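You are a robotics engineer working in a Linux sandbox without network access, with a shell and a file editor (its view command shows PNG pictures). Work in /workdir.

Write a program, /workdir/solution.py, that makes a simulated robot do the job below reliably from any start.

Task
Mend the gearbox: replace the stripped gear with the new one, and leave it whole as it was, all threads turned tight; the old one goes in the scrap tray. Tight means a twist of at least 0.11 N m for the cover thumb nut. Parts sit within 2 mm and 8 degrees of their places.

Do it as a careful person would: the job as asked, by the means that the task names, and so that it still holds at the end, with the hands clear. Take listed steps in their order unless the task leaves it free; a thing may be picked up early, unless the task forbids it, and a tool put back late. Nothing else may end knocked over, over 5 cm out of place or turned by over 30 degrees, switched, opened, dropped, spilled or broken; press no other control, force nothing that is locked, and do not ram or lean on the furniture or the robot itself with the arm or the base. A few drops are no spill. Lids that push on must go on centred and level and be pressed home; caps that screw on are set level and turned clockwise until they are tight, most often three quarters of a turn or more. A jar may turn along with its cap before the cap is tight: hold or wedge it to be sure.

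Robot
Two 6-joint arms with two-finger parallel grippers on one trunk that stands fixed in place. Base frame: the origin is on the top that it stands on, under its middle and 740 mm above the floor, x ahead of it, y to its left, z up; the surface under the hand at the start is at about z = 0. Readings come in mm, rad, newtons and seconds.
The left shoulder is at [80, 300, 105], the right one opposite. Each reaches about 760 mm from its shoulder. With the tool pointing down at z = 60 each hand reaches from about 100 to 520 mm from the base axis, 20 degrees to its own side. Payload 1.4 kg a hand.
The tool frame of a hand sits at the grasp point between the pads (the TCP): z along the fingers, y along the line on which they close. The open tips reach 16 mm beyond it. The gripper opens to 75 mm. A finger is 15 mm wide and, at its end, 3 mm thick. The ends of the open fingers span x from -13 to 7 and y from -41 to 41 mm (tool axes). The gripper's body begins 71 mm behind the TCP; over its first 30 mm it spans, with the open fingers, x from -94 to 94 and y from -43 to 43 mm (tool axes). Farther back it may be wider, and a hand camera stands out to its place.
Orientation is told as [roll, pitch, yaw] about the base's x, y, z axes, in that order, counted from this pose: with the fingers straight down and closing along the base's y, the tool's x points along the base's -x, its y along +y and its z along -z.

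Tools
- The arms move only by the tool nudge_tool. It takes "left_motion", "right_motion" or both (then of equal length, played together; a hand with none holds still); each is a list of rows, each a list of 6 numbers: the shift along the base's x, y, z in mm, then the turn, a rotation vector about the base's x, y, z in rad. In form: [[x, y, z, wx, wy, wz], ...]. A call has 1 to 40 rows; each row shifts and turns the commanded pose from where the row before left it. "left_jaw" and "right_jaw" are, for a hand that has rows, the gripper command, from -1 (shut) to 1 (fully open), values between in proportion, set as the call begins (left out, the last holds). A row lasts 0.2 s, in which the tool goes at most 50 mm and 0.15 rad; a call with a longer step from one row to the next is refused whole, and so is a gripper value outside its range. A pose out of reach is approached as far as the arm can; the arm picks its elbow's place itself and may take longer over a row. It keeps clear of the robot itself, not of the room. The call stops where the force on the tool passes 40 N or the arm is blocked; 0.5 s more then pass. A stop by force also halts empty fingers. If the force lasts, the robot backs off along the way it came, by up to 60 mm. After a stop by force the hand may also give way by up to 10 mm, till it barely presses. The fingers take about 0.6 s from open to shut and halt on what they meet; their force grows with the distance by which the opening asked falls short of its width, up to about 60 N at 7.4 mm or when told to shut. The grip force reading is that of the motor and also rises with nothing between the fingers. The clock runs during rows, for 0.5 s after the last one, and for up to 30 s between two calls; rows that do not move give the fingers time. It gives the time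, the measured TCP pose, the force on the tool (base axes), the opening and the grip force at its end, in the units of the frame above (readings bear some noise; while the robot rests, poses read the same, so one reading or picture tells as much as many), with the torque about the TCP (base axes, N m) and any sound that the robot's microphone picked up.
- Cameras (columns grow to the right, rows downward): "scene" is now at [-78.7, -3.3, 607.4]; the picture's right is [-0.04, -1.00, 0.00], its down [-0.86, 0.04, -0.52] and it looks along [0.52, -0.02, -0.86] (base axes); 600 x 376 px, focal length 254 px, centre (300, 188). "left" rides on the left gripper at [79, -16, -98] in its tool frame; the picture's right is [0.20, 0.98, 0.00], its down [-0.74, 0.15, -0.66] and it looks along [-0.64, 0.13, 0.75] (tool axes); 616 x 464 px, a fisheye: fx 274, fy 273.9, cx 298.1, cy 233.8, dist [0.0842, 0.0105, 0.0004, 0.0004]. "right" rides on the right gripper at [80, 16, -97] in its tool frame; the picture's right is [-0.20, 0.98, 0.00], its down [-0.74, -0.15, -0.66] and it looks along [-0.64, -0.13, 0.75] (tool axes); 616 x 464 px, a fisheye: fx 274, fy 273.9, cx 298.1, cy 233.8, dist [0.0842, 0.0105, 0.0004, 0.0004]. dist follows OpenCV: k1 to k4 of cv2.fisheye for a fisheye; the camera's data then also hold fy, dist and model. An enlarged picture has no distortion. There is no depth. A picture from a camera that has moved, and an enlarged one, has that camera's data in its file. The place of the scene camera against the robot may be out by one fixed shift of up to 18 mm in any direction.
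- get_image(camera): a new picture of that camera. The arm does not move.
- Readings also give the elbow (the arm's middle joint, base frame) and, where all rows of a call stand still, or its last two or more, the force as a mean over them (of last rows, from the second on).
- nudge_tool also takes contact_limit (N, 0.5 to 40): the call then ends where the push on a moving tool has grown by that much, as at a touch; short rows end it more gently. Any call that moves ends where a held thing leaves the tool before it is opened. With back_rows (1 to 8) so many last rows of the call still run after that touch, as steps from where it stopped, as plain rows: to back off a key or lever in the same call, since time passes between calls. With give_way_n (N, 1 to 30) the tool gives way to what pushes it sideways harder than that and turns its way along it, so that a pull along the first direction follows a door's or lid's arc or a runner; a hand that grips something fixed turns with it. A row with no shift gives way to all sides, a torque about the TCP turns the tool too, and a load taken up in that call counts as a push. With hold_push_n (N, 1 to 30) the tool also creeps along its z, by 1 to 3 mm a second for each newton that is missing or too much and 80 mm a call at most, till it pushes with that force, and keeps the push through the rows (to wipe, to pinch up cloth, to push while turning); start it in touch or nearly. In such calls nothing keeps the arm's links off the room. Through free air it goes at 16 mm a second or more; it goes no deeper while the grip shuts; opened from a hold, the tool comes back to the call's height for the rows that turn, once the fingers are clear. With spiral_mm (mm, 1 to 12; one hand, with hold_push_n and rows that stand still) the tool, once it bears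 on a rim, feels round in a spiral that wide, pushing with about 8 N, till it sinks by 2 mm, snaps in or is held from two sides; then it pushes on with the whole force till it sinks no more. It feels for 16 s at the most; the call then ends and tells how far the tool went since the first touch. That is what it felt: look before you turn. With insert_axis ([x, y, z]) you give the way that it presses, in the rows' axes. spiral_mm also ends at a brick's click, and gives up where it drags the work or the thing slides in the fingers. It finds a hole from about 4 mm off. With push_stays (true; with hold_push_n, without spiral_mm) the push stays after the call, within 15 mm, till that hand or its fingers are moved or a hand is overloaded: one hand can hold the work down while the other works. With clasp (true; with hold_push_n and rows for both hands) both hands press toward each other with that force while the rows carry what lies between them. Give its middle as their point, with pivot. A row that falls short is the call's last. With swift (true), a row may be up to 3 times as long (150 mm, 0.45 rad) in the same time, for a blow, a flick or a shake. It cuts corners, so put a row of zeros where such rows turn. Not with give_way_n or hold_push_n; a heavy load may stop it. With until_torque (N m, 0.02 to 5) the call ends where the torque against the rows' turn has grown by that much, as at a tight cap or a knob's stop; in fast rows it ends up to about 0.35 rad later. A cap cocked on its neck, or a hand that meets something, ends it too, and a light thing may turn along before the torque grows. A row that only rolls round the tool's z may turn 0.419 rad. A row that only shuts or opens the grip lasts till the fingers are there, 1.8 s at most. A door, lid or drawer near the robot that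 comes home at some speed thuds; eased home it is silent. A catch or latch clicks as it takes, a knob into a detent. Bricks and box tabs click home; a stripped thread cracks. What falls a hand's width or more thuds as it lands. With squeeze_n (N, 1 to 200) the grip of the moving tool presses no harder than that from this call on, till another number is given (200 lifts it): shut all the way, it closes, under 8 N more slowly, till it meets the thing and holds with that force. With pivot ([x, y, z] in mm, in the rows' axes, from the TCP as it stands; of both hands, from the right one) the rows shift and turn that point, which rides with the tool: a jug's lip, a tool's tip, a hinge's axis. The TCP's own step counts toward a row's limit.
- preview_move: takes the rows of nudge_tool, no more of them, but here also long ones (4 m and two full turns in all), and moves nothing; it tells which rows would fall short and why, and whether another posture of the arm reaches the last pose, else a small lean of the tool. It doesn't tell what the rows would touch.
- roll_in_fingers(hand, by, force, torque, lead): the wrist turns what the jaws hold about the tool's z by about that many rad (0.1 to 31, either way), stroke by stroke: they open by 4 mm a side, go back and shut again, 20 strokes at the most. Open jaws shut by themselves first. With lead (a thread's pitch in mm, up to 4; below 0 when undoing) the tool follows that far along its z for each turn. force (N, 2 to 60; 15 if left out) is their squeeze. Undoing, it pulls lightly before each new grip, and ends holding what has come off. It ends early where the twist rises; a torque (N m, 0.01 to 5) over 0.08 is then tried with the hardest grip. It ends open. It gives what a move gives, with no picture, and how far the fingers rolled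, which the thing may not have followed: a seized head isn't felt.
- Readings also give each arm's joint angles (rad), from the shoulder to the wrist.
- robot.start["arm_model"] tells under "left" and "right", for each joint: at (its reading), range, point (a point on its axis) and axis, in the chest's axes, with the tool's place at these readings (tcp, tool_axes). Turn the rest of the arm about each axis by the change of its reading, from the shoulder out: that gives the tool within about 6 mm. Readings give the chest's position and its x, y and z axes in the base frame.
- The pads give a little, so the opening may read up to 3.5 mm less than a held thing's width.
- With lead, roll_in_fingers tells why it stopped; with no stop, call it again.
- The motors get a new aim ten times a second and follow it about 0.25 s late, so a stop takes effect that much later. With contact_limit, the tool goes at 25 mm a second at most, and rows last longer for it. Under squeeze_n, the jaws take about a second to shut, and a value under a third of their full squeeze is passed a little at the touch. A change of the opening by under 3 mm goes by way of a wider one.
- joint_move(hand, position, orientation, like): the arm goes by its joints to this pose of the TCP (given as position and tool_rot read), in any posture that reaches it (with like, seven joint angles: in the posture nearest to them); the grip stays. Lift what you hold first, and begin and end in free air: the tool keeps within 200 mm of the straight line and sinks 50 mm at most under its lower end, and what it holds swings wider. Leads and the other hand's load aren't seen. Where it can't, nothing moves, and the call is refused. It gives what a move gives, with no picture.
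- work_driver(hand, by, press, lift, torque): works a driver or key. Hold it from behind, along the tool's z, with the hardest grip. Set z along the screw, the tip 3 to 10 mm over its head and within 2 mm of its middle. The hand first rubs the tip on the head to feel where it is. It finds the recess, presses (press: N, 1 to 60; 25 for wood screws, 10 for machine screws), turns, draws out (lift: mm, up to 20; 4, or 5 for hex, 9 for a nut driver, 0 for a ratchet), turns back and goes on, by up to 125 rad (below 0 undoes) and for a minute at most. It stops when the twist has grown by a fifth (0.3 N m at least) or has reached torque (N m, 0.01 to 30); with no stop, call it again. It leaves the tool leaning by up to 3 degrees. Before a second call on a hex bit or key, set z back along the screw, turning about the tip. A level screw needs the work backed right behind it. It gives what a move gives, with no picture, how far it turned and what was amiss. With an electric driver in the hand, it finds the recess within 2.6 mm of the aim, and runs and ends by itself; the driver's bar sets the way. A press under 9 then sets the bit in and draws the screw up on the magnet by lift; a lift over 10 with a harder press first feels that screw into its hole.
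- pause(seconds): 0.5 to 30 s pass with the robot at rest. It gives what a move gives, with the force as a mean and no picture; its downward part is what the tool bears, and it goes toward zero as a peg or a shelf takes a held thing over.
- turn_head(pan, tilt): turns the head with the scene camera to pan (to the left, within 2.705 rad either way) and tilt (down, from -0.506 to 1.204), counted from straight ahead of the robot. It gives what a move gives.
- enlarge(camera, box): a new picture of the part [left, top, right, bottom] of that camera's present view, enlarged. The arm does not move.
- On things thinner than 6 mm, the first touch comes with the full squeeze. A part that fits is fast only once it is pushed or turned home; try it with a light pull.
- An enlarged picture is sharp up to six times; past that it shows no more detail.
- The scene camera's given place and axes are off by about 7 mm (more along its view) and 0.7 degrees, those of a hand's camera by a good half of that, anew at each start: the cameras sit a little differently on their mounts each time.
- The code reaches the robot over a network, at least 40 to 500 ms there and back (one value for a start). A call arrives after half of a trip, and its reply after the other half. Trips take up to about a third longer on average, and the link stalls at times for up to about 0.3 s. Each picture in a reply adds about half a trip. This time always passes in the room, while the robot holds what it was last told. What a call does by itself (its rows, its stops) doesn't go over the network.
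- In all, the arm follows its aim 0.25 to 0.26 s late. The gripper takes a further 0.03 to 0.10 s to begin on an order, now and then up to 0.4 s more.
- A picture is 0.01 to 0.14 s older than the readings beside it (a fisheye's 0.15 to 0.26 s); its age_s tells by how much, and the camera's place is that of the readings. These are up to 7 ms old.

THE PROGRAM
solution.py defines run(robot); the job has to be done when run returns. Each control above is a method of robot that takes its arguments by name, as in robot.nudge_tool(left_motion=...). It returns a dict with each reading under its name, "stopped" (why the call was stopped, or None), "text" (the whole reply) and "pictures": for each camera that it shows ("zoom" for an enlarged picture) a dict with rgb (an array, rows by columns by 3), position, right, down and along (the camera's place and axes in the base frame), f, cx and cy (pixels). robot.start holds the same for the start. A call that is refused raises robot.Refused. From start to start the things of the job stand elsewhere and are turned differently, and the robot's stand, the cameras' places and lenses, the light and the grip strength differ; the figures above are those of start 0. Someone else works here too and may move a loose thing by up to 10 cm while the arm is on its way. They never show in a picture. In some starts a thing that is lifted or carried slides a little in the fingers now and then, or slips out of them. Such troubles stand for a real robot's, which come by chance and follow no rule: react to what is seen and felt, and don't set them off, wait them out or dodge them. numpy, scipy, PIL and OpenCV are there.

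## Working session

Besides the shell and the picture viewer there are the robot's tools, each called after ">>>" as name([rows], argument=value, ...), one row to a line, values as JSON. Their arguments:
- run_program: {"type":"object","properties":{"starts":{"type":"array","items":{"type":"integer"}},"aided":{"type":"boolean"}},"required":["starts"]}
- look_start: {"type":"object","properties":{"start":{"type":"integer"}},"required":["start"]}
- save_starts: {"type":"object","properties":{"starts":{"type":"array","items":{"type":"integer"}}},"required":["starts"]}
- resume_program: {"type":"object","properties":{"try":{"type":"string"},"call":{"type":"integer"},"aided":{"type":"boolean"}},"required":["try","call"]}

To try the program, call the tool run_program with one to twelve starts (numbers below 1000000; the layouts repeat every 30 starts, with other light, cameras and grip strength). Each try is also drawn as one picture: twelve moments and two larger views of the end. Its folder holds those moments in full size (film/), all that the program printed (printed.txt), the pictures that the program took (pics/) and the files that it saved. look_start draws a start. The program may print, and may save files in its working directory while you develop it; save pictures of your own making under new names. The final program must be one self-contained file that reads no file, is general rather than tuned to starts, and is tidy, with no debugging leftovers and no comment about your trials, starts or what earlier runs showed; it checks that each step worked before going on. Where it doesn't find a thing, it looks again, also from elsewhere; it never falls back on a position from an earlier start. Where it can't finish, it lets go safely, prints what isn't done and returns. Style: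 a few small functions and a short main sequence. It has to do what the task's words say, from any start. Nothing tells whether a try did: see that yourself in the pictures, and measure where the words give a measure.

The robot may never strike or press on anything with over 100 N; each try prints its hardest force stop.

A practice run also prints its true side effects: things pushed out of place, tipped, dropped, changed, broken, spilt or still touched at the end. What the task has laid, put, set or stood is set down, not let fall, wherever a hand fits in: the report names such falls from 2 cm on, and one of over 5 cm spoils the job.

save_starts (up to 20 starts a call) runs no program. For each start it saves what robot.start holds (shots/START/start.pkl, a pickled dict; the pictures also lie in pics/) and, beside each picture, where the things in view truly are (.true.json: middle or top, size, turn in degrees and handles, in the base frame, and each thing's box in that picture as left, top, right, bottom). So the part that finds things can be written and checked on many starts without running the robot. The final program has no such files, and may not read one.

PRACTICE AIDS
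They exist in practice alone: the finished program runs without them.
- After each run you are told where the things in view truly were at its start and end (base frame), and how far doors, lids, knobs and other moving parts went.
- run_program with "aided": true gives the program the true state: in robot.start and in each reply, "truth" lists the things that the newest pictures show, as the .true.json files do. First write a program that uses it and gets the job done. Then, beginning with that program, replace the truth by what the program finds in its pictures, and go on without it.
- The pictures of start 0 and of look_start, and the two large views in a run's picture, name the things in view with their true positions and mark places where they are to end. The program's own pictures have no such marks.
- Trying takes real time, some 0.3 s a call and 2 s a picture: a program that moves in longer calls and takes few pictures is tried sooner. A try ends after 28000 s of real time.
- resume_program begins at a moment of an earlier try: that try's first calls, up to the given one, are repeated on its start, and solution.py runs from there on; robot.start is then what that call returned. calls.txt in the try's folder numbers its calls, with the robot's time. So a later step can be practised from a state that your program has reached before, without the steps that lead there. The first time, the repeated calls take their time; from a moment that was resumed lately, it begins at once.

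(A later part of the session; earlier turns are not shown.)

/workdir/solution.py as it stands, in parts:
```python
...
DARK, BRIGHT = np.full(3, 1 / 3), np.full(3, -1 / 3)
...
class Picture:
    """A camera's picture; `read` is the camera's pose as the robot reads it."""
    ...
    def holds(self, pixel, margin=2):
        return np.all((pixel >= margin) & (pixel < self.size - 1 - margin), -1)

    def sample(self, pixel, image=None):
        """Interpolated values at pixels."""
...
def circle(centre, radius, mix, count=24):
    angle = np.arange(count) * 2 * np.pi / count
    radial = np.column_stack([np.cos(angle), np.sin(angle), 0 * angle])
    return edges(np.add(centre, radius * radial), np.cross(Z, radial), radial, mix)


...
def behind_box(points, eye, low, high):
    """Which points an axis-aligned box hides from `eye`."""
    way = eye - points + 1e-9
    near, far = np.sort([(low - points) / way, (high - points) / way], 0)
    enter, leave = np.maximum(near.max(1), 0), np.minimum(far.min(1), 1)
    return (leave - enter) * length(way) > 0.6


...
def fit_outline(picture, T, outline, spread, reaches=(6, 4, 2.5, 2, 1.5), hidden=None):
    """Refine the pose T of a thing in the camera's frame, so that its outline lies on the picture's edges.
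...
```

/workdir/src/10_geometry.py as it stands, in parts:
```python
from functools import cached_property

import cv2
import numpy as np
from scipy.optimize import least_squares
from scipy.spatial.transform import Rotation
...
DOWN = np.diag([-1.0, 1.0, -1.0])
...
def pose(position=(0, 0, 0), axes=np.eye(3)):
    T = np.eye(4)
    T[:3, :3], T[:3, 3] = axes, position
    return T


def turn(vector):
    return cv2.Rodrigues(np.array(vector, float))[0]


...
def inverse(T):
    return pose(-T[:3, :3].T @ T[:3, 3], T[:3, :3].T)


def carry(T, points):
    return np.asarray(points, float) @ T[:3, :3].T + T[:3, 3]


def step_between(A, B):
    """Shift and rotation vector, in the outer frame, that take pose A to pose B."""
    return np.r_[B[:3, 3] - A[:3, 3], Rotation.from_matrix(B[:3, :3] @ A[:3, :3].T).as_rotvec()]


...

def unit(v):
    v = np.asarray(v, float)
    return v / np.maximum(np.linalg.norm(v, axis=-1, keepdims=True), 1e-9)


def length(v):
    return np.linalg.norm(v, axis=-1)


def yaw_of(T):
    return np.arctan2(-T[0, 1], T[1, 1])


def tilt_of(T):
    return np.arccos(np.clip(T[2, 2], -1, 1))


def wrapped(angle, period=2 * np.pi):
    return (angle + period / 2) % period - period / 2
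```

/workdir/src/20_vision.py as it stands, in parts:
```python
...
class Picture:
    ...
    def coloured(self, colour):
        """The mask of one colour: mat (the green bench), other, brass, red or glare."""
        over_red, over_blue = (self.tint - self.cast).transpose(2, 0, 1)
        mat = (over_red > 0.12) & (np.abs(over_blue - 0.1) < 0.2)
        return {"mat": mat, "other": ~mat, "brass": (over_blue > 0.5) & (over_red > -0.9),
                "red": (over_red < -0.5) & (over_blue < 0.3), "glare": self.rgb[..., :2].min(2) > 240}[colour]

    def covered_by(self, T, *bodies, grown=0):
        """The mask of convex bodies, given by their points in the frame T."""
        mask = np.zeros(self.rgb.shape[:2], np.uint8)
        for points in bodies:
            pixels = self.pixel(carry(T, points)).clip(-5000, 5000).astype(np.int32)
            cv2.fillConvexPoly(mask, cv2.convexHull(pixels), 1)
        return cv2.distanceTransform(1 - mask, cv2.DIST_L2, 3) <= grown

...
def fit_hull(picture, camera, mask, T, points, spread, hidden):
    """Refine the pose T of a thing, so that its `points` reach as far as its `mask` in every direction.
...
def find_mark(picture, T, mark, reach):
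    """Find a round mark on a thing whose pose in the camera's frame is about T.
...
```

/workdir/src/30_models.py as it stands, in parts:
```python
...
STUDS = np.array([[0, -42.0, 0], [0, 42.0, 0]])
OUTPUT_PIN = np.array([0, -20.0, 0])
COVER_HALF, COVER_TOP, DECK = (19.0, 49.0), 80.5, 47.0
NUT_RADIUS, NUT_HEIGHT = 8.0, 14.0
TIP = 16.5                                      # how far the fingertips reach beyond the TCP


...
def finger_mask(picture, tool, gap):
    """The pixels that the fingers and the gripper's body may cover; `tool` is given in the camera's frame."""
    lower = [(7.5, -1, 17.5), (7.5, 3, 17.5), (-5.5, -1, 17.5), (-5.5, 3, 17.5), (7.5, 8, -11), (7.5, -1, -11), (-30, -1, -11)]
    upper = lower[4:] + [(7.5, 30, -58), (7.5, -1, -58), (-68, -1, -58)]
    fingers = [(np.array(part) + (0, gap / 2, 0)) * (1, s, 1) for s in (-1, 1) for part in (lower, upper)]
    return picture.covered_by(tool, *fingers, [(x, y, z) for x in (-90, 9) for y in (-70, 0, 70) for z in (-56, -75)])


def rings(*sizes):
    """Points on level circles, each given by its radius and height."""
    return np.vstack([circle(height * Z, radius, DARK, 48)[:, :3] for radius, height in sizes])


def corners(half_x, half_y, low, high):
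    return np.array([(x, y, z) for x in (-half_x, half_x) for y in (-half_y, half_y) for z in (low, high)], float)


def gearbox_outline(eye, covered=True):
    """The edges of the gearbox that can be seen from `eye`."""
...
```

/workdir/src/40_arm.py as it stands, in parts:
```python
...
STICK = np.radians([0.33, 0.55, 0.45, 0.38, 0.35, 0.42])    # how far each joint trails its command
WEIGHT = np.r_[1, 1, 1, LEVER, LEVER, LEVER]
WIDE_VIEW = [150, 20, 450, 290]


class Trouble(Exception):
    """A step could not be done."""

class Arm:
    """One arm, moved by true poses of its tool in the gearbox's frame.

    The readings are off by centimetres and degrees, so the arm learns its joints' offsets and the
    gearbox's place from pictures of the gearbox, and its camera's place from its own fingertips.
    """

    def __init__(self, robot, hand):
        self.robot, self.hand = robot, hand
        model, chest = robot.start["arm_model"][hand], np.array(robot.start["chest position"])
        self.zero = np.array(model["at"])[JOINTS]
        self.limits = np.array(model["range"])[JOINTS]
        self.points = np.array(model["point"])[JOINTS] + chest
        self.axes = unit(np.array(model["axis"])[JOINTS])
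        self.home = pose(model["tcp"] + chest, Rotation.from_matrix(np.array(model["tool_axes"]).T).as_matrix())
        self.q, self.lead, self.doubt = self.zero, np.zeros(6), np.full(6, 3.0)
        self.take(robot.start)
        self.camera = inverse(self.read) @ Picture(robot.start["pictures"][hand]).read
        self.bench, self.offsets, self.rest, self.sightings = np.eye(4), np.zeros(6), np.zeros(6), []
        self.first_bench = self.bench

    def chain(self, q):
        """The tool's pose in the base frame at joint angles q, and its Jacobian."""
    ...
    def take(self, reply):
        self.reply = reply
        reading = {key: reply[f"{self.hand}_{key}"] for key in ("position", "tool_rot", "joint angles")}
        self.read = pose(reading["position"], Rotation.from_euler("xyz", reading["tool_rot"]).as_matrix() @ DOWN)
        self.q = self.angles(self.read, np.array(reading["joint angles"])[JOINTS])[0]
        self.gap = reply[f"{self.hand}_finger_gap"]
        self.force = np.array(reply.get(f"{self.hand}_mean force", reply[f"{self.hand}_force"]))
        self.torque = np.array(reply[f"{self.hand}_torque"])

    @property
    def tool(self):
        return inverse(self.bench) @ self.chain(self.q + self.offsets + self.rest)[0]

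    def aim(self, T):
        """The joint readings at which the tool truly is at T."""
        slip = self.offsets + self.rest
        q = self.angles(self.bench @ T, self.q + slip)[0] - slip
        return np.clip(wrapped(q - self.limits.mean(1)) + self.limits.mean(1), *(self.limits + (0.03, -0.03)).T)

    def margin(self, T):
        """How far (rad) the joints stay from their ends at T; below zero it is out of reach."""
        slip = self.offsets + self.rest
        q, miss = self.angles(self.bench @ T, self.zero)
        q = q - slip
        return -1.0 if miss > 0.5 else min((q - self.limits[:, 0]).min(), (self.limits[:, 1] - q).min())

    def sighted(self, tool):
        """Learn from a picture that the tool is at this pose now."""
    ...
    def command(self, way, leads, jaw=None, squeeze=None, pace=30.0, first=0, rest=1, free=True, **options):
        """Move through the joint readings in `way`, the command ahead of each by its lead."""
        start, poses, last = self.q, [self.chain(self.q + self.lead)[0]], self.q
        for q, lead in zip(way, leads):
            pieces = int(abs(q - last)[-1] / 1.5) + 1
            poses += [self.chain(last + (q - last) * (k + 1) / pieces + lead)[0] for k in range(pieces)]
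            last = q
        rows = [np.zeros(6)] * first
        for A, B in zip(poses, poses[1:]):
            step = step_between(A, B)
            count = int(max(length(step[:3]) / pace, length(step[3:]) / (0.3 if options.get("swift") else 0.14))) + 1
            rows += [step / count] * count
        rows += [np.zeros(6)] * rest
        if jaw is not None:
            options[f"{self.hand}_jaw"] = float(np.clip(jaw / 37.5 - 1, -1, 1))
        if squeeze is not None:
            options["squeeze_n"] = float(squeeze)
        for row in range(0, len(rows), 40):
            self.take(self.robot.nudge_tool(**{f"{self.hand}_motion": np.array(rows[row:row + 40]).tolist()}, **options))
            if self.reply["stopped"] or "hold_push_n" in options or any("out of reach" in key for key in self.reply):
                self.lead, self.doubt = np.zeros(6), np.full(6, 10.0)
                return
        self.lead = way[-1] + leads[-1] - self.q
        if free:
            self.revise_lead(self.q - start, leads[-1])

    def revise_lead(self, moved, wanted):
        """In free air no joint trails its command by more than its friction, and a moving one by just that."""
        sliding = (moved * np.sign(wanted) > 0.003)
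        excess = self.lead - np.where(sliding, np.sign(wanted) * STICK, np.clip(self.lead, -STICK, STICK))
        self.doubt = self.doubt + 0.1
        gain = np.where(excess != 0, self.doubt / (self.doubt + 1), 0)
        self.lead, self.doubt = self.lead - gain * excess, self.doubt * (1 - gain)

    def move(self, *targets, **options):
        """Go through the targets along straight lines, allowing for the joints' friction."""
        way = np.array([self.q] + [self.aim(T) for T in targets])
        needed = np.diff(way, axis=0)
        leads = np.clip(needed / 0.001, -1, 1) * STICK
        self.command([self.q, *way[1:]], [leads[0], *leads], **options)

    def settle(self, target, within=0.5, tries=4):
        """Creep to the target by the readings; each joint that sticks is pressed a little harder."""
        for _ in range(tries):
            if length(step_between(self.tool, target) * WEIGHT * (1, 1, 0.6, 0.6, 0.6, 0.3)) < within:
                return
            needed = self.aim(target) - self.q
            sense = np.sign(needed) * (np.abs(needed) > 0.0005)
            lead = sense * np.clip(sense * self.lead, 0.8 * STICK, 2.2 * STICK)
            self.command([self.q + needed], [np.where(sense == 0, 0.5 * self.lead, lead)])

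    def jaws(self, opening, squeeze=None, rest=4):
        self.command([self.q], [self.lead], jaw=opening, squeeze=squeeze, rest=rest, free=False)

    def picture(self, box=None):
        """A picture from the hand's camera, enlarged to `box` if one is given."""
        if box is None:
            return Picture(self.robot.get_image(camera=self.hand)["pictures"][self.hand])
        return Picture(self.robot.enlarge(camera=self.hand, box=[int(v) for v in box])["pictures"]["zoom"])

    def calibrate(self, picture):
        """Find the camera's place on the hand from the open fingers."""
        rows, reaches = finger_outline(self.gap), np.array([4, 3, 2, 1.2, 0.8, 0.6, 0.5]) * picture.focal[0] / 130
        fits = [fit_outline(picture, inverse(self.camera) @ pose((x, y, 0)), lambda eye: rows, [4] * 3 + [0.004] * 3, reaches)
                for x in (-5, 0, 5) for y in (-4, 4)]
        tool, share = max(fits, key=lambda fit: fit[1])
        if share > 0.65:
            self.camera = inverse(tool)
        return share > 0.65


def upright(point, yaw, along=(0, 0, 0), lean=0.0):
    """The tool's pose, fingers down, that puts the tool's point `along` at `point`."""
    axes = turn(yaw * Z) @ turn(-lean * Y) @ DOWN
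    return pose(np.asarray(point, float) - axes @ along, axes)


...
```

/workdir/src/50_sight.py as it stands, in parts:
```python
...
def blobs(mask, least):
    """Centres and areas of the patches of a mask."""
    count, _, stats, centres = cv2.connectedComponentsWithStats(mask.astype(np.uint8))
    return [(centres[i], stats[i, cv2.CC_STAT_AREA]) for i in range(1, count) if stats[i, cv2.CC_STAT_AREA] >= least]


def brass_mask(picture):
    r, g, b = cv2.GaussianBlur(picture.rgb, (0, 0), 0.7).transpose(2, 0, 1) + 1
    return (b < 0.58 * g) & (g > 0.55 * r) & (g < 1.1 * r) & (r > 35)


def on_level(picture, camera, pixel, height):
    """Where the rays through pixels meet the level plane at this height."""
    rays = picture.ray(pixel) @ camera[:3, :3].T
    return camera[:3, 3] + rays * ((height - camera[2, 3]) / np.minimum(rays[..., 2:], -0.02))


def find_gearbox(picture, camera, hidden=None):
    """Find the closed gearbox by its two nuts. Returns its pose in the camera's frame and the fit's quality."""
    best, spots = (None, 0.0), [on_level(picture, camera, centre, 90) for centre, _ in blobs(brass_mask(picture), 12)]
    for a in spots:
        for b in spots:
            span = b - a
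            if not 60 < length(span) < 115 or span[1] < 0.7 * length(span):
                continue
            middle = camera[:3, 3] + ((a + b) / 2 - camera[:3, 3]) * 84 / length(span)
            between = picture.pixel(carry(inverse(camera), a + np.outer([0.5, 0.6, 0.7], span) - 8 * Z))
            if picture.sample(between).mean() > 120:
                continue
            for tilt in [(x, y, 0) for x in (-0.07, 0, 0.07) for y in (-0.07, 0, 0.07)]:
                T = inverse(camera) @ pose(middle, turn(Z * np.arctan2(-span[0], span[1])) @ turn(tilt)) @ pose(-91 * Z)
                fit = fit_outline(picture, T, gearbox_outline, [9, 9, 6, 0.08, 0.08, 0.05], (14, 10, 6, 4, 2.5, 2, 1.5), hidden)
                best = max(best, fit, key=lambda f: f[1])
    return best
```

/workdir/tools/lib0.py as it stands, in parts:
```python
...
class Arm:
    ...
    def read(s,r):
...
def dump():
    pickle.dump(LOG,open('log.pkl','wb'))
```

View /workdir/view/a.png

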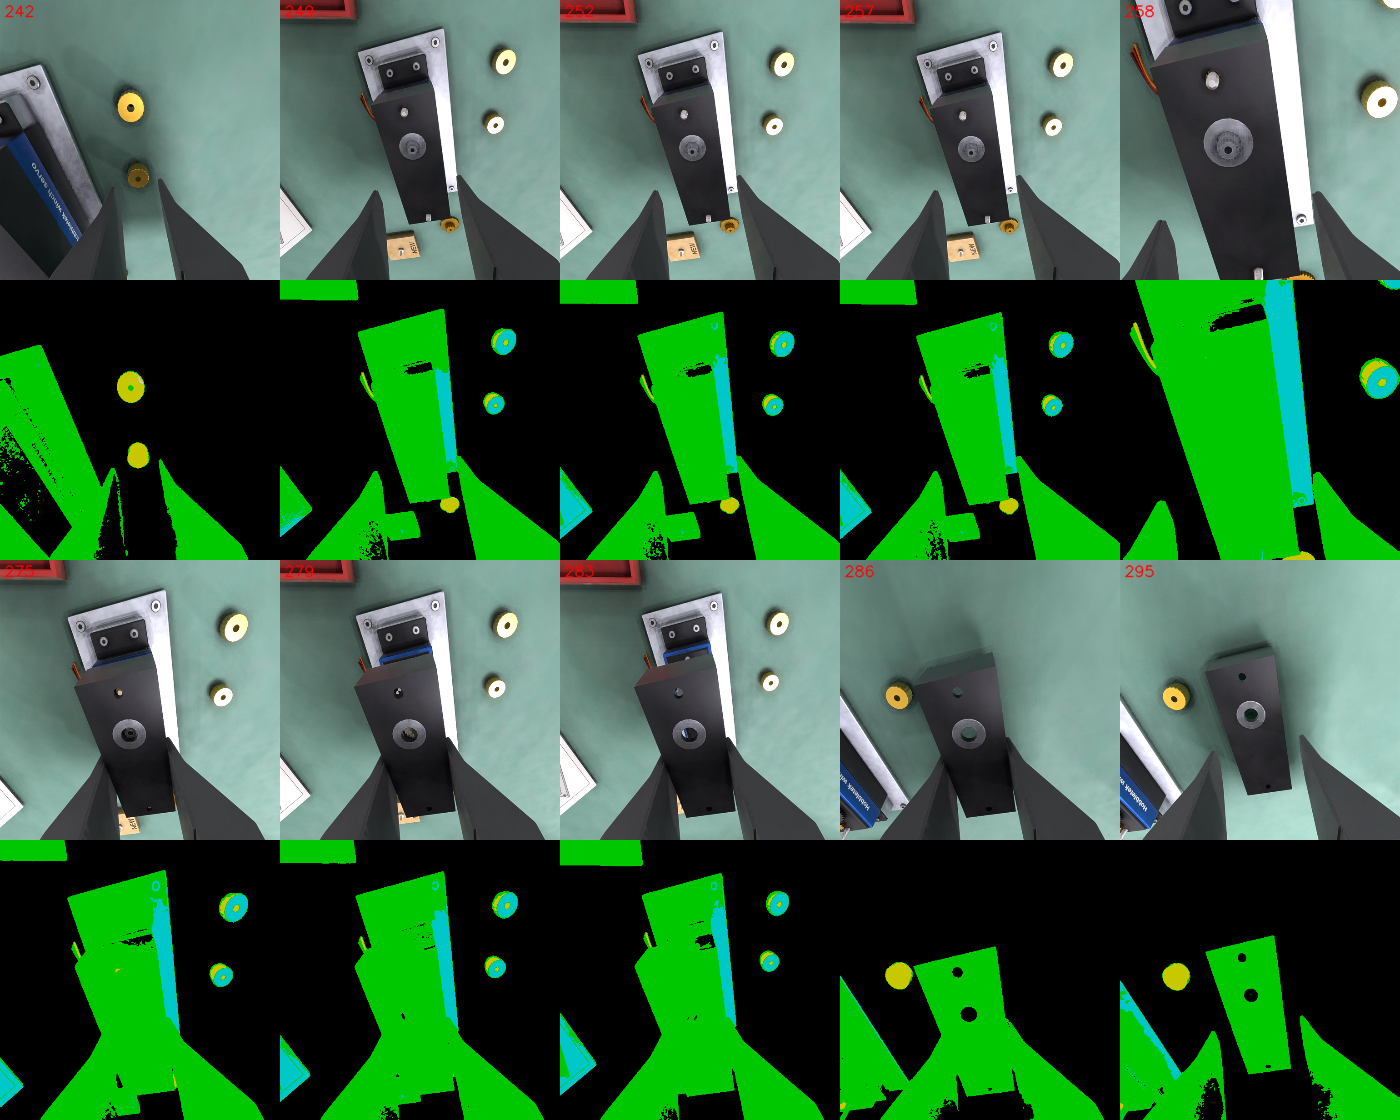

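```bash
cd /workdir; cp exp.py tools/exp_old.py; python3 - <<'E'
s=open('src/10_geometry.py').read()
s=s.replace("from functools import cached_property\n","from dataclasses import dataclass\nfrom functools import cached_property\nfrom itertools import islice, product\n")
s=s.replace("from scipy.optimize","from scipy.ndimage import binary_opening, distance_transform_edt, grey_dilation\nfrom scipy.optimize")
s=s.replace('''def unit(v):''','''def shifted(T, shift):
    return pose(T[:3, 3] + shift, T[:3, :3])


def unit(v):''')
open('src/10_geometry.py','w').write(s)

s=open('src/40_arm.py').read()
s=s.replace('''class Arm:''','''class Slip(Trouble):
    """A part has left the fingers."""


class Arm:''')
s=s.replace('''        self.q, self.lead, self.doubt = self.zero, np.zeros(6), np.full(6, 3.0)
        self.take(robot.start)
        self.camera = inverse(self.read) @ Picture(robot.start["pictures"][hand]).read
''','''        self.q, self.lead, self.doubt = self.zero, np.zeros(6), np.full(6, 3.0)
        self.load = None                        # the part in the fingers
        self.take(robot.start)
        self.lens = Picture(robot.start["pictures"][hand])
        self.camera, self.camera_fit = inverse(self.read) @ self.lens.read, 0.0
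''')
s=s.replace('''    def aim(self, T):''','''    @property
    def eye(self):
        return self.tool @ self.camera

    def aim(self, T):''')
s=s.replace('''            if self.reply["stopped"] or "hold_push_n" in options or any("out of reach" in key for key in self.reply):
                self.lead, self.doubt = np.zeros(6), np.full(6, 10.0)
                return
        self.lead = way[-1] + leads[-1] - self.q
        if free:
            self.revise_lead(self.q - start, leads[-1])
''','''            if self.reply["stopped"] or any("out of reach" in key for key in self.reply):
                self.lead, self.doubt = np.zeros(6), np.full(6, 10.0)
                break
        else:
            self.lead = way[-1] + leads[-1] - self.q
            if free:
                self.revise_lead(self.q - start, leads[-1])
        if self.load and self.gap < self.load.gap - 4:
            raise Slip(f"the {self.load.name} slipped out of the fingers")
''')
i=s.index('    def settle(');j=s.index('    def picture(')
s=s[:i]+'''    def settle(self, target, within=0.5, tries=4):
        """Creep to the target by the readings; each joint that sticks is pressed a little harder."""
        stuck = False
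        for _ in range(tries):
            if length(step_between(self.tool, target) * WEIGHT * (1, 1, 0.6, 0.5, 0.5, 0.3)) < within:
                return
            start, needed = self.q, self.aim(target) - self.q
            sense = np.sign(needed) * (np.abs(needed) > 0.0006)
            ahead = np.clip(sense * self.lead + 0.2 * STICK * stuck, 0.5 * STICK, 2 * STICK)
            self.command([self.q + needed], [sense * ahead])
            stuck = np.abs(self.q - start) < 0.3 * np.abs(needed)

    def sink(self, target, step=2.5):
        """Go down in steps to the target, or until something holds the tool up."""
        for height in np.arange(self.tool[2, 3] - target[2, 3] - step, -step, -step):
            before = self.tool[2, 3]
            self.move(shifted(target, height * Z), free=False, rest=0)
            if before - self.tool[2, 3] < 0.35 * step and self.tool[2, 3] - target[2, 3] - height > 1.5:
                return True
        return False

    def jaws(self, opening, squeeze=None, rest=4):
        self.command([self.q], [self.lead], jaw=opening, squeeze=squeeze, rest=rest, free=False)

'''+s[j:]
s=s.replace('''    def calibrate(self, picture):''','''    def close_up(self, point, radius):
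        """An enlarged picture that shows at least `radius` around a point."""
        seen = carry(inverse(self.eye), point)
        half = np.clip(1.2 * radius * self.lens.focal[0] / length(seen), 45, 150)
        middle = np.clip(self.lens.pixel(seen), half, self.lens.size - half)
        return self.picture([*(middle - half), *(middle + half)])

    def calibrate(self, picture):''')
s=s.replace('''        if share > 0.65:
            self.camera = inverse(tool)
        return share > 0.65
''','''        if share > max(self.camera_fit, 0.6):
            self.camera, self.camera_fit = inverse(tool), share
        note('calib', round(share, 2), inverse(tool)[:3, 3]) #dbg
''')
i=s.index('def upright(')
s=s[:i]+'''def grasp(point, yaw=ALONG, lean=0.0, along=PAD):
    """The tool's pose, fingers down but for the lean, that puts the tool's point `along` at `point`."""
    axes = turn(yaw * Z) @ turn(-lean * Y) @ DOWN
    return pose(np.asarray(point, float) - axes @ along, axes)
'''
s=s.replace("WIDE_VIEW = [150, 20, 450, 290]\n","WIDE_VIEW = [150, 20, 450, 290]\nALONG = np.pi / 2                               # the hand's yaw at the gearbox: jaws across it\n")
open('src/40_arm.py','w').write(s)

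s=open('src/30_models.py').read()
s=s.replace('''TIP = 16.5                                      # how far the fingertips reach beyond the TCP
''','''PAD = np.array([1.0, 0, 16.5])                  # the middle of the fingertips in the tool's frame
''')
s=s.replace('''def rings(''','''def hand_points(gap):
    """Points on the fingers and on the underside of the gripper's body and camera."""
    fingers = [(x, side * (gap / 2 + thickness), PAD[2] - rise)
               for rise in (0, 6, 12, 20, 28, 40, 55, 70) for x in np.linspace(-4.5 - 0.88 * rise, 7, 2 + rise // 7)
               for thickness in (0, 2.2 + 0.195 * rise + 0.23 * max(rise - 27, 0)) for side in (-1, 1)]
    body = [(x, y, -71) for x in np.linspace(-94, 94, 24) for y in np.linspace(-43, 43, 11)]
    return np.array(fingers + body + [(110, y, -85) for y in (-10, 15, 40)])


def rings(''')
s+='''

def gearbox_blocks(covered):
    """Half width, half length and height of the blocks that hold the gearbox."""
    upper = [(*COVER_HALF, COVER_TOP), (8, 50, 95)] if covered else [(*COVER_HALF, 49), (13, 34, 70), (4, 45, 87)]
    return [(35, 75, 8), (18, 64, 30)] + upper


@dataclass(eq=False)
class Part:
    """A part that comes off. Its frame stands on the middle of its underside, with z along its hole."""

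    name: str
    seat: np.ndarray            # where it belongs
    entry: float                # the height at which it meets its pin or stud
    colour: str
    hull: np.ndarray            # points that span what shows in that colour
    rests: tuple                # the tilts, in degrees, at which it can lie on the bench
    neck: float                 # the height of the fingertips on it when it stands upright
    ledge: float                # the height of what is under the fingertips then
    width: float                # the gap between the fingers then
    waist: tuple = None         # height and width of the grip on it when it does not stand upright
    mark: tuple = None          # a round mark on top: centre, radius, band, 1 if dark inside and -1 if bright
    fitted: bool = True
    place: np.ndarray = None    # its pose on the bench, if known
    held: np.ndarray = None     # its pose in the tool's frame
    gap: float = 0.0

    @property
    def body(self):
        return np.vstack([self.hull, self.hull * (1, 1, 0)])

    @property
    def radius(self):
        return length(self.hull[:, :2]).max()

    @property
    def round(self):
        return self.waist is not None


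def thumb_nut(stud):
    return Part("thumb nut", stud + COVER_TOP * Z, 86, "brass", rings((7.6, 0), (8.1, 0.6), (8.1, 13.4), (7.6, 14)),
                (0, 90), 4.5, 0, 14.7, waist=(7, 14.7))


def middle_gear(name, colour, fitted):
    return Part(name, np.array([0, -1.3, 55]), 70, colour, rings((13.2, 0), (13.2, 4), (6.9, 14)),
                (0, 124, 180), 5.5, 4, 10.4, waist=(2, 24), fitted=fitted)


def output_gear():
    return Part("output gear", OUTPUT_PIN + 59 * Z, 73, "other", rings((13.2, 4), (6.5, 14), (4, 27.3)),
                (0, 110), 6, 4, 12.4, waist=(2, 24), mark=(27.3 * Z, 1.33, 1.3, 1))


def gear_cover():
    return Part("cover", DECK * Z, 86, "other", corners(*COVER_HALF, 33.5, 33.5),
                (0,), 17, 0, 37.6, mark=(OUTPUT_PIN + 33.5 * Z, 9, 3, -1))
'''
open('src/30_models.py','w').write(s)

s=open('src/50_sight.py').read()
i=s.index('def brass_mask');j=s.index('def on_level')
s=s[:i]+'''def balance_white(picture):
    """Take the light's tint from the green mat."""
    tint = picture.tint[(picture.tint[..., 0] > 0.1) & (np.abs(picture.tint[..., 1] - 0.1) < 0.3)]
    if len(tint) > 1000:
        Picture.cast = np.median(tint, 0) - (0.26, 0.1)


'''+s[j:]
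s=s.replace("blobs(brass_mask(picture), 12)",'blobs(picture.coloured("brass"), 12)')
s+='''

def colour_of(part, picture):
    """The pixels that could show this part."""
    if part.colour == "brass":
        return picture.coloured("brass") | picture.coloured("glare")
    return picture.coloured("other") & ~picture.coloured("brass") & ~picture.coloured("red")


def stances(part, point):
    """The poses in which a part could rest on the bench with its middle over this point."""
    for tilt in np.radians(part.rests):
        for yaw in [0] if part.round and abs(np.sin(tilt)) < 0.1 else np.arange(12) * np.pi / 6:
            axes = turn(yaw * Z) @ turn(tilt * Y)
            body = part.body @ axes.T
            yield pose(np.r_[point[:2] - (body.min(0) + body.max(0))[:2] / 2, -body[:, 2].min()], axes)


def match(part, picture, camera, guess, spread, hidden):
    """Fit a part that lies near `guess` to a picture. Returns its pose and the misfit."""
    colour = binary_opening(colour_of(part, picture) & ~hidden, np.ones((3, 3)))
    per_mm = picture.focal[0] / length(guess[:3, 3] - camera[:3, 3])
    for reach in (12, 8, 5):
        expected = picture.covered_by(inverse(camera) @ guess, part.hull)
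        mask = colour & picture.covered_by(inverse(camera) @ guess, part.hull, grown=reach * per_mm)
        if min(mask.sum(), (expected & ~hidden).sum()) < 0.2 * expected.sum() + 1:
            return guess, np.inf
        height = carry(guess, part.hull.mean(0))[2]
        here, there = (on_level(picture, camera, np.argwhere(m).mean(0)[::-1], height) for m in (expected & ~hidden, mask))
        guess = shifted(guess, there - here)
    T, misfit = fit_hull(picture, camera, mask, guess, part.hull, spread, hidden)
    if part.mark and tilt_of(T) < 0.3:
        shift, likeness = find_mark(picture, inverse(camera) @ T, part.mark, 5)
        return T @ pose(shift * (likeness > 0.7)), misfit / 2 + max(0.85 - likeness, 0)
    return T, misfit


class Chart:
    """What the hand's camera has seen of the bench, cell by cell."""

    CELL, HALF = 4.0, 100
    cells = CELL * np.stack(np.meshgrid(*[np.arange(-HALF, HALF)] * 2, [0], indexing="ij"), -1)[:, :, 0]

    def __init__(self):
        self.seen, self.free, self.red = np.zeros((3, *self.cells.shape[:2]), bool)

    def index(self, points):
        return tuple(np.clip(np.round(points[..., :2] / self.CELL) + self.HALF, 0, 2 * self.HALF - 1).astype(int).T)

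    def enter(self, picture, camera, hidden, known):
        """Enter a picture; `known` masks parts that are kept track of elsewhere."""
        for layer, mask, height in [(self.seen, ~hidden, 0), (self.free, picture.coloured("mat") | known, 0),
                                    (self.red, picture.coloured("red"), 11)]:
            points = carry(inverse(camera), self.cells + height * Z)
            pixels = picture.pixel(points)
            shown = picture.holds(pixels) & (picture.sample(pixels, hidden) == 0) & (length(points) < 460)
            layer[shown] = picture.sample(pixels, mask)[shown] > 0.5

    def heights(self, covered, parts):
        """How high things may stand: broad ones, such as the leaflet, are taken to rise toward their middle."""
        depth = self.CELL * distance_transform_edt(self.seen & ~self.free)
        heights = np.where(self.free, 0, np.clip(1.4 * depth, 28, 260))
        for half_x, half_y, height in gearbox_blocks(covered):
            heights[np.all(np.abs(self.cells[..., :2]) <= (half_x + 2, half_y + 2), -1)] = height
        for part in parts:
            body = carry(part.place, part.body)
            outline = cv2.convexHull(np.column_stack(self.index(body)[::-1]).astype(np.int32))
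            cv2.fillConvexPoly(heights, outline, body[:, 2].max())
        return heights

    def clearance(self, heights, points):
        """How far the points stay above whatever stands under them."""
        under = heights[self.index(points)]
        return np.where(under > 0, points[:, 2] - under, np.inf).min()

    def tray(self):
        """The middle of the red tray, or None."""
        depth = self.CELL * distance_transform_edt(self.red)
        middles = self.cells[depth > max(depth.max() - 5, 30)]
        return middles.mean(0) if len(middles) and np.ptp(middles, axis=0).max() < 60 else None
'''
open('src/50_sight.py','w').write(s)
E
cat > src/60_bench.py <<'E'


# ---------------------------------------------------------------- the work on the bench

CRUISE = 112.0                                  # the height of the fingertips on the way
MOST_LEAN = np.radians(35)
STATIONS = [(0, 140), (0, -150), (-120, 20), (120, 0), (90, 220), (-110, 190), (-130, -170), (110, -190), (0, -270), (0, 290)]


class Bench:
    """The arm together with what it knows of the gearbox, the loose parts and the room around them."""

    def __init__(self, robot):
        self.arm, self.chart = Arm(robot, "right"), Chart()
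        self.nuts, self.cover, self.output = [thumb_nut(stud) for stud in STUDS], gear_cover(), output_gear()
        self.old, self.new = middle_gear("stripped gear", "other", True), middle_gear("new gear", "brass", False)

    def loose_parts(self, but=None):
        parts = (*self.nuts, self.cover, self.output, self.old, self.new)
        return [part for part in parts if part.place is not None and part is not but]

    def heights(self, but=None):
        return self.chart.heights(self.cover.fitted, self.loose_parts(but))

    def clearance(self, heights, T, opening):
        return self.chart.clearance(heights, carry(T, hand_points(opening)))

    def travel(self, target, **options):
        """Go up, across and down to the target."""
        arm = self.arm
        ups = [shifted(T, max(CRUISE - carry(T, PAD)[2], 0) * Z) for T in (arm.tool, target)]
        if length(carry(arm.tool, PAD)[:2] - carry(target, PAD)[:2]) < 8 and length(step_between(*ups)[3:]) < 0.2:
            ups = []
        arm.move(*ups, shifted(target, 4 * Z), target, **options)
        if length(arm.tool[:3, 3] - target[:3, 3]) > 6:
            arm.move(target)
        if length(arm.tool[:3, 3] - target[:3, 3]) > 6:
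            raise Trouble("the arm did not get where it was sent")

    def hidden(self, picture, by_gearbox=False):
        """The pixels that show the hand and what it holds, and the gearbox if that is asked for."""
        arm = self.arm
        mask = finger_mask(picture, inverse(arm.camera), arm.gap)
        if arm.load:
            mask |= picture.covered_by(inverse(arm.camera) @ arm.load.held, arm.load.body, grown=picture.focal[0] / 50)
        if by_gearbox:
            blocks = [corners(x, y, 0, z) for x, y, z in gearbox_blocks(self.cover.fitted)]
            mask |= picture.covered_by(inverse(arm.eye), *blocks, grown=picture.focal[0] / 130)
        return mask

    # ------------------------------------------------------------ looking

    def find_gearbox(self):
        """Find the gearbox, and from then on work in its frame."""
        arm = self.arm
        arm.move(shifted(arm.tool, 25 * Z), jaw=75)
        for station in [(290, -270), (290, -180), (210, -250), (350, -330), (220, -100), (250, -380)]:
            for attempt in range(3):
                arm.move(grasp((*station, 128)))
                picture = arm.picture(WIDE_VIEW)
                balance_white(picture)
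                arm.calibrate(picture)
                T, share = find_gearbox(picture, arm.eye, self.hidden(picture))
                note('lock', station, round(share, 2), Picture.cast) #dbg
                if share < 0.3:
                    break
                found = arm.eye @ T
                station = found[:2, 3] - (0, 90)
                if attempt and share > 0.5 and arm.camera_fit:
                    arm.first_bench = pose(found[:3, 3] * (1, 1, 0), turn(yaw_of(found) * Z))
                    arm.sighted(inverse(arm.camera @ T))
                    return
        raise Trouble("the gearbox was not found")

    def look(self):
        """Correct the tool's pose by a picture of the gearbox under it."""
        arm = self.arm
        picture = arm.picture(WIDE_VIEW)
        hidden, best = self.hidden(picture), (None, 0.0)
        for reaches in [(10, 6, 4, 2.5, 2, 1.5), (24, 16, 10, 6, 4, 2.5, 2, 1.5)]:
            fit = fit_outline(picture, inverse(arm.eye), lambda eye: gearbox_outline(eye, self.cover.fitted),
                              np.repeat([0.3, 0.0015], 3) * reaches[0], reaches, hidden)
            best = max(best, fit, key=lambda f: f[1])
            if best[1] > 0.6:
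                break
        before = arm.tool #dbg
        if best[1] > 0.4:
            arm.sighted(inverse(arm.camera @ best[0]))
        note('look', round(best[1], 2), deg(step_between(before, arm.tool))) #dbg
        return best[1] > 0.4

    def survey(self, picture=None):
        """Enter the present view in the chart."""
        arm = self.arm
        picture = picture or arm.picture()
        known = picture.covered_by(inverse(arm.eye), *[carry(p.place, p.body) for p in self.loose_parts()], grown=4)
        self.chart.enter(picture, arm.eye, self.hidden(picture, True), known)
        return picture

    def viewpoints(self, point):
        """Poses of the tool from which the camera sees a point of the bench at about 45 degrees."""
        point, heights = np.r_[point[:2], 0], self.heights()
        for lean, yaw in product(np.radians([0, 20]), np.radians([90, 45, 0, 135, -45, 180, -90])):
            T = grasp(point + turn(yaw * Z) @ (-125, 0, CRUISE), yaw, lean)
            blocked = behind_box(point[None], (T @ self.arm.camera)[:3, 3], np.array([-32, -62, 30]), np.array([32, 62, 100]))
            if not blocked[0] and self.clearance(heights, T, 75) > 10 and self.arm.margin(T) > 0.03:
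                yield T

    def view_from(self, T):
        self.travel(T, jaw=None if self.arm.load else 75)
        return self.survey()

    def sweep(self, first):
        """Look at the bench around `first`, then all over it, and then once more from other sides."""
        points = ([] if first is None else [first]) + STATIONS
        for side in (0, 1):
            for point in points:
                for T in islice(self.viewpoints(point), side, side + 1):
                    yield self.view_from(T)

    def candidates(self, part, picture):
        """The points of the bench at which something of the part's colour and size shows."""
        eye, hidden, points = self.arm.eye, self.hidden(picture, True), []
        mask = colour_of(part, picture) & ~hidden
        for pixel, area in blobs(cv2.dilate(mask.astype(np.uint8), np.ones((3, 3))), 30):
            point = on_level(picture, eye, pixel, part.hull[:, 2].mean())
            size = np.sqrt(area / np.pi) * length(point - eye[:3, 3]) / picture.focal[0] / part.radius
            around = picture.pixel(carry(inverse(eye), circle(point, 1.5 * part.radius + 8, DARK)[:, :3]))
            on_mat = picture.sample(around, picture.coloured("mat") | hidden).mean() > 0.55
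            taken = any(length(other.place[:2, 3] - point[:2]) < other.radius + 4 and other.colour == part.colour
                        for other in self.loose_parts(part) if other.round)
            if 0.45 < size < 1.7 and on_mat and not taken and length(point - eye[:3, 3]) < 480:
                points.append(point)
        return points

    def inspect(self, part, point):
        """See from the side whether the part lies near this point, and how."""
        arm = self.arm
        for T in islice(self.viewpoints(point), 2):
            wide = self.view_from(T)
            for found in [p for p in self.candidates(part, wide) if length(p - point) < 30]:
                picture = arm.close_up(found, part.radius + 20)
                hidden = self.hidden(picture, True)
                fits = [match(part, picture, arm.eye, guess, (6, 6, 4, 0.05, 0.05, 0.3), hidden) for guess in stances(part, found)]
                place, misfit = min(fits, key=lambda fit: fit[1])
                note('inspect', part.name, place[:3, 3], np.degrees(tilt_of(place)).round(), round(misfit, 2), np.array([f[1] for f in fits]), truth(self, part)) #dbg
                if misfit < 0.6:
                    part.place = place
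                    self.survey(wide)
                    return True
        return False

    def find(self, part, near=None):
        """Search the bench for a part."""
        part.place, tried = None, []
        for picture in self.sweep(near):
            for point in sorted(self.candidates(part, picture), key=lambda p: length(p[:2] - (0 if near is None else near[:2]))):
                if sum(length(point - other) < 15 for other in tried) < 1:
                    tried.append(point)
                    if self.inspect(part, point):
                        return
        raise Trouble(f"the {part.name} was not found")

    def gauge(self):
        """Measure where the part sits between the fingers."""
        arm, part = self.arm, self.arm.load
        picture = arm.close_up(carry(arm.tool @ part.held, part.mark[0] if part.mark else 5 * Z), 22)
        before = part.held #dbg
        if part.mark:
            shift, likeness = find_mark(picture, inverse(arm.camera) @ part.held, part.mark, 6)
            part.held = part.held @ pose(shift * (likeness > 0.7))
        else:
            hidden = finger_mask(picture, inverse(arm.camera), arm.gap)
            near = picture.covered_by(inverse(arm.camera) @ part.held, part.hull, grown=picture.focal[0] / 30)
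            mask = binary_opening(picture.coloured(part.colour) & near & ~hidden, np.ones((3, 3)))
            held, misfit = fit_hull(picture, arm.camera, mask, part.held, part.hull, (3, 1, 0.3, 0.005, 0.02, 0.001), hidden)
            part.held = held if misfit < 0.8 else part.held
            likeness = misfit #dbg
        note('gauge', part.held[:3, 3], 'by', deg(step_between(before, part.held)), round(likeness, 2), 'at', (arm.tool @ part.held)[:3, 3], truth(self, part)) #dbg

    # ------------------------------------------------------------ picking up and setting down

    def grip_on(self, part, yaw, lean):
        """The tool's pose on a part that lies on the bench, the width there and the height of what is under the tips."""
        if tilt_of(part.place) < 0.4:
            return grasp(carry(part.place, (part.neck + 4) * Z), yaw, lean, PAD - 4 * Z), part.width, part.place[2, 3] + part.ledge
        floor = carry(part.place, part.body)[:, 2].min()
        return grasp(carry(part.place, part.waist[0] * Z), yaw, lean, PAD - 4.5 * Z), part.waist[1], floor

    def choose_grip(self, part):
        """The yaw and lean of the best grip: clear, within reach, and such that the part can be set down upright."""
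        axis, heights, choices = part.place[:3, 2], self.heights(part), []
        if not part.round:
            yaws = [yaw_of(part.place) + ALONG]
        elif length(axis[:2]) > 0.4:
            yaws = np.arctan2(axis[1], axis[0]) + np.array([0, np.pi])
        else:
            yaws = np.arange(24) * np.pi / 12
        for yaw, lean in product(yaws, MOST_LEAN * np.linspace(-1, 1, 7)):
            T, width, _ = self.grip_on(part, yaw, lean)
            askew = abs(righting_lean(inverse(T) @ part.place)) if tilt_of(part.place) > 0.4 else 0.2 * abs(lean)
            cramped = max(6 - self.clearance(heights, T, width + 11), 0)
            choices.append((20 * askew + cramped + (lean != 0) + 0.1 * abs(wrapped(yaw - ALONG)), yaw, lean, T))
        for cost, yaw, lean, T in sorted(choices, key=lambda choice: choice[0]):
            if min(self.arm.margin(T), self.arm.margin(shifted(T, 50 * Z))) > 0.06:
                note('grip', round(cost, 1), np.degrees([yaw, lean]), self.clearance(heights, T, width + 11)) #dbg
                return yaw, lean
        raise Trouble(f"the {part.name} is out of reach")

    def close_on(self, part, place, width):
        """Shut the fingers on a part at this place."""
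        arm = self.arm
        arm.jaws(0, 20 if part.round else 30, rest=2)
        note('closed', arm.gap, width) #dbg
        if abs(arm.gap - width) > 2.5:
            arm.jaws(width + 11)
            raise Trouble(f"the fingers missed the {part.name}")
        held = inverse(arm.tool) @ place
        part.held, part.gap, part.place, arm.load = shifted(held, -held[1, 3] * Y), arm.gap, None, part

    def hover(self, part, yaw, lean):
        """Go over a part and correct its place by a close look. Tells whether it is there."""
        arm = self.arm
        T, width, _ = self.grip_on(part, yaw, lean)
        self.travel(shifted(T, (carry(part.place, part.body)[:, 2].max() + 24 - carry(T, PAD)[2]) * Z), jaw=max(width + 11, 45))
        picture = arm.close_up(carry(part.place, part.hull.mean(0)), part.radius + 15)
        place, misfit = match(part, picture, arm.eye, part.place, (5, 5, 4, 0.02, 0.02, 0.1), self.hidden(picture, True))
        note('hover', part.name, place[:3, 3], 'by', deg(step_between(part.place, place)), round(misfit, 2), truth(self, part)) #dbg
        if misfit < 0.7:
            part.place = place if tilt_of(place) > 0.4 else pose(place[:3, 3], turn(yaw_of(place) * Z))
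        return misfit < 0.7

    def pick(self, part):
        """Take a part from the bench, however it lies. The fingertips feel for its height."""
        arm = self.arm
        if part.place is None:
            self.find(part)
        for again in (True, True, False):
            yaw, lean = self.choose_grip(part)
            if self.hover(part, yaw, lean):
                break
            if not again:
                raise Trouble(f"the {part.name} was not where it had been seen")
            self.find(part, part.place[:3, 3])
        yaw = yaw if part.round else yaw_of(part.place) + ALONG
        eye, (T, width, floor) = arm.eye[:3, 3], self.grip_on(part, yaw, lean)
        touch = shifted(T, (floor - carry(T, hand_points(0))[:, 2].min()) * Z)
        arm.move(shifted(touch, (part.body[:, 2].max() + 8) * Z), jaw=width + 11)
        arm.settle(shifted(touch, (part.body[:, 2].max() + 5) * Z), 1.0, 2)
        arm.move(shifted(touch, 4 * Z), pace=8)
        felt = arm.sink(shifted(touch, -14 * Z))
        higher = arm.tool[2, 3] - touch[2, 3]
        note('touch', felt, round(higher, 2), arm.force) #dbg
        if not felt or higher > 7:
            raise Trouble(f"the fingertips did not find the bench beside the {part.name}")
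        sight = part.place[:3, 3] - eye
        part.place = shifted(part.place, sight * higher / sight[2])
        T = self.grip_on(part, yaw, lean)[0]
        arm.move(shifted(T, max(arm.tool[2, 3] + 1 - T[2, 3], 0) * Z))
        self.close_on(part, part.place, width)
        arm.move(shifted(arm.tool, 25 * Z), pace=8)

    def fetch(self, part):
        """Take a part so that it stands upright in the upright hand, setting it down in between if need be."""
        for _ in range(5):
            if self.arm.load is part and abs(righting_lean(part.held)) < 0.15:
                return
            if self.arm.load is part:
                self.park(part)
            self.pick(part)
        raise Trouble(f"the {part.name} could not be stood upright")

    def release_at(self, part, point, yaw):
        """The tool's pose that sets the held part down over a point, as upright as the hand can."""
        T = grasp(point, yaw, np.clip(righting_lean(part.held), -MOST_LEAN, MOST_LEAN), part.held[:3, 3])
        lowest = min(carry(T @ part.held, part.body)[:, 2].min(), carry(T, hand_points(0))[:, 2].min())
        return shifted(T, (point[2] - lowest) * Z)

    def park(self, part):
        """Set the held part down on a free spot near the gearbox."""
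        arm, heights = self.arm, self.heights()
        room = self.chart.CELL * distance_transform_edt(heights == 0)
        spots = self.chart.cells[::2, ::2][room[::2, ::2] > part.radius + (26 if part.round else 16)]
        for yaw in np.radians([90, 45, 0, -45, 135]):
            for spot in sorted(spots, key=lambda s: length(s * (1, 0.8, 0) + (15, 10, 0)))[:400]:
                T = self.release_at(part, spot, yaw)
                if self.clearance(heights, T, 45) > 8 and min(arm.margin(shifted(S, h * Z)) for S in (T, grasp(spot)) for h in (0, 90)) > 0.08:
                    return self.set_down(part, T)
        raise Trouble(f"there is no room for the {part.name}")

    def set_down(self, part, T):
        """Lower the held part until it stands, and let go."""
        arm = self.arm
        self.travel(shifted(T, 10 * Z))
        felt = arm.sink(shifted(T, -16 * Z), 3)
        note('set down', part.name, felt, (arm.tool @ part.held)[:3, 3], arm.force) #dbg
        place, stands = arm.tool @ part.held, tilt_of(arm.tool @ part.held) < 0.4
        self.let_go()
        arm.move(shifted(arm.tool, 30 * Z), pace=10)
        if stands:
            part.place = pose(place[:3, 3], turn(yaw_of(place) * Z))
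        else:
            self.find(part, place[:3, 3])

    def let_go(self):
        arm = self.arm
        arm.load = None
        arm.move(arm.tool, jaw=arm.gap + 11, rest=3, free=False)


def righting_lean(held):
    """The lean of the tool at which a part, held like this, stands upright."""
    return -np.arctan2(held[0, 2], -held[2, 2])
E
cat > src/70_steps.py <<'E'


# ---------------------------------------------------------------- the steps of the job

STROKE = np.radians(200)


def over(part, height, yaw=ALONG, shift=(0, 0, 0)):
    """The tool's pose that holds the part over its seat, with its underside at this height."""
    return grasp(part.seat * (1, 1, 0) + height * Z + shift, yaw, along=part.held[:3, 3])


def grip_fitted(bench, part):
    """Take hold of a part that sits in the gearbox."""
    arm, T = bench.arm, grasp(part.seat + (part.neck + 0.7) * Z)
    bench.travel(shifted(T, (100 - carry(T, PAD)[2]) * Z), jaw=part.width + 13)
    bench.look()
    arm.move(shifted(T, 10 * Z), pace=10)
    if not bench.look():
        raise Trouble("the gearbox was lost from sight")
    arm.move(shifted(T, 2 * Z), T, pace=4)
    arm.settle(T, 0.8)
    bench.close_on(part, pose(part.seat), part.width)


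def lift_off(bench, part):
    """Draw a gear or the cover straight up off its pin or studs."""
    grip_fitted(bench, part)
    arm, start = bench.arm, bench.arm.tool
    arm.move(*[shifted(start, h * Z) for h in np.linspace(0, part.entry - part.seat[2] + 6, 5)[1:]], pace=4, free=False)
    if (arm.tool @ part.held)[2, 3] < part.entry:
        raise Trouble(f"the {part.name} does not come off")
    part.fitted = False


def stroke_ends(arm, nut):
    """The yaws between which the wrist turns a nut."""
    way = nut.seat - carry(inverse(arm.bench), arm.points[0])
    return np.arctan2(way[1], way[0]) + np.array([-0.5, 0.5]) * STROKE


def arc(point, start, end, rise=0.0, along=PAD):
    """Poses of the tool that turn it about the vertical through a point."""
    return [grasp(point + share * rise * Z, start + share * (end - start), along=along) for share in np.linspace(0, 1, 7)[1:]]


def unscrew(bench, nut):
    """Undo a nut stroke by stroke, until a light pull lifts it."""
    arm, point = bench.arm, nut.seat + 6.5 * Z
    start, end = stroke_ends(arm, nut)
    bench.travel(grasp(point + 16 * Z, end), jaw=27)
    for yaw in ((start + end) / 2, start):
        bench.look()
        arm.move(*arc(point + 16 * Z, yaw + STROKE / 2, yaw)[1::2], swift=True)
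    for stroke in range(30):
        if stroke % 3 == 0:
            bench.look()
        arm.move(grasp(point, start)) if stroke == 0 else None
        arm.settle(grasp(point, start), 1.0, 2)
        arm.move(*arc(point, start, end, 0.4), jaw=0, squeeze=20, first=5, swift=True, free=False)
        state(arm, 'turned') #dbg
        if abs(arm.gap - nut.width) > 2.5:
            raise Trouble("the fingers missed the thumb nut")
        before = arm.tool
        arm.move(shifted(before, 7 * Z), free=False, rest=0)
        if arm.tool[2, 3] - before[2, 3] > 3.5:
            held = inverse(before) @ pose(nut.seat + 4.5 * Z)
            nut.held, nut.gap, nut.fitted, arm.load = pose(PAD * (1, 0, 0) + held[2, 3] * Z, DOWN), arm.gap, False, nut
            return
        point = point + 0.3 * Z
        arm.move(grasp(point, end), *arc(point, end, start), jaw=27, first=2, swift=True)
    raise Trouble("the thumb nut does not come off")


def scrap(bench, gear):
    """Set the held gear down in the middle of the tray."""
    views = bench.sweep(None)
    for _ in range(30):
        middle = bench.chart.tray()
        if middle is None:
            next(views, None)
            continue
        heights = bench.heights()
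        choices = [bench.release_at(gear, middle + 4 * Z, yaw) for yaw in np.radians([90, 45, 0, 135, -45])]
        choices = [T for T in choices if min(bench.arm.margin(T), bench.arm.margin(shifted(T, 60 * Z))) > 0.05]
        if not choices:
            break
        bench.travel(shifted(choices[0], 60 * Z))
        bench.survey()
        note('tray', middle, bench.chart.tray(), truth(bench, 'scrap tray')) #dbg
        if bench.chart.tray() is not None and length(bench.chart.tray() - middle) < 10:
            return bench.set_down(gear, shifted(choices[0], bench.chart.tray() - middle))
    raise Trouble("the scrap tray was not found within reach")


def line_up(bench, part):
    """Bring the held part just over its pin or stud."""
    bench.travel(over(part, part.entry + 7))
    for height in (4.5, 2.5):
        bench.look()
        bench.gauge()
        bench.arm.move(over(part, part.entry + height))
        bench.arm.settle(over(part, part.entry + height), 0.4)


def seat(bench, part):
    """Lower a gear or the cover onto its seat; where it catches, look, centre it and rub it round."""
    arm = bench.arm
    line_up(bench, part)
    for radius in (0.5, 1.0, 1.5, 2.0, 2.7, 0):
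        arm.sink(over(part, part.seat[2] - 6), 3)
        height = (arm.tool @ part.held)[2, 3]
        note('seat', part.name, (arm.tool @ part.held)[:3, 3] - part.seat, arm.force) #dbg
        if height < part.seat[2] + (1.5 if radius else 4):
            part.fitted = True
            bench.let_go()
            arm.move(shifted(arm.tool, 10 * Z), shifted(arm.tool, (CRUISE - carry(arm.tool, PAD)[2]) * Z), pace=10)
            return
        bench.look()
        bench.gauge()
        angles = np.arange(13) * np.pi / 6
        arm.move(*[over(part, height - 3, ALONG + 0.1 * part.round * np.sin(a), radius * (turn(a * Z) @ X)) for a in angles],
                 over(part, height - 3), free=False)
    raise Trouble(f"the {part.name} does not go down")
E
cat > tools/devrun.py <<'E'
# development wrapper: records replies, pictures and checkpoints
import pickle as _pickle, time as _time, traceback as _tb
np.set_printoptions(precision=2,suppress=True,linewidth=200)
_NOTES=open('notes.txt','w')
_CALLS=[0]
_SPY=[None]
def note(*a):
    print(f'[{_CALLS[0]}]',*a,file=_NOTES,flush=True)
class Spy:
    def __init__(s,robot): s._r=robot;s.start=robot.start;s.Refused=robot.Refused;s.truth=robot.start.get('truth');s.G=None;s.last=robot.start;s.seen();_SPY[0]=s
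    def seen(s):
        for t in s.truth or []:
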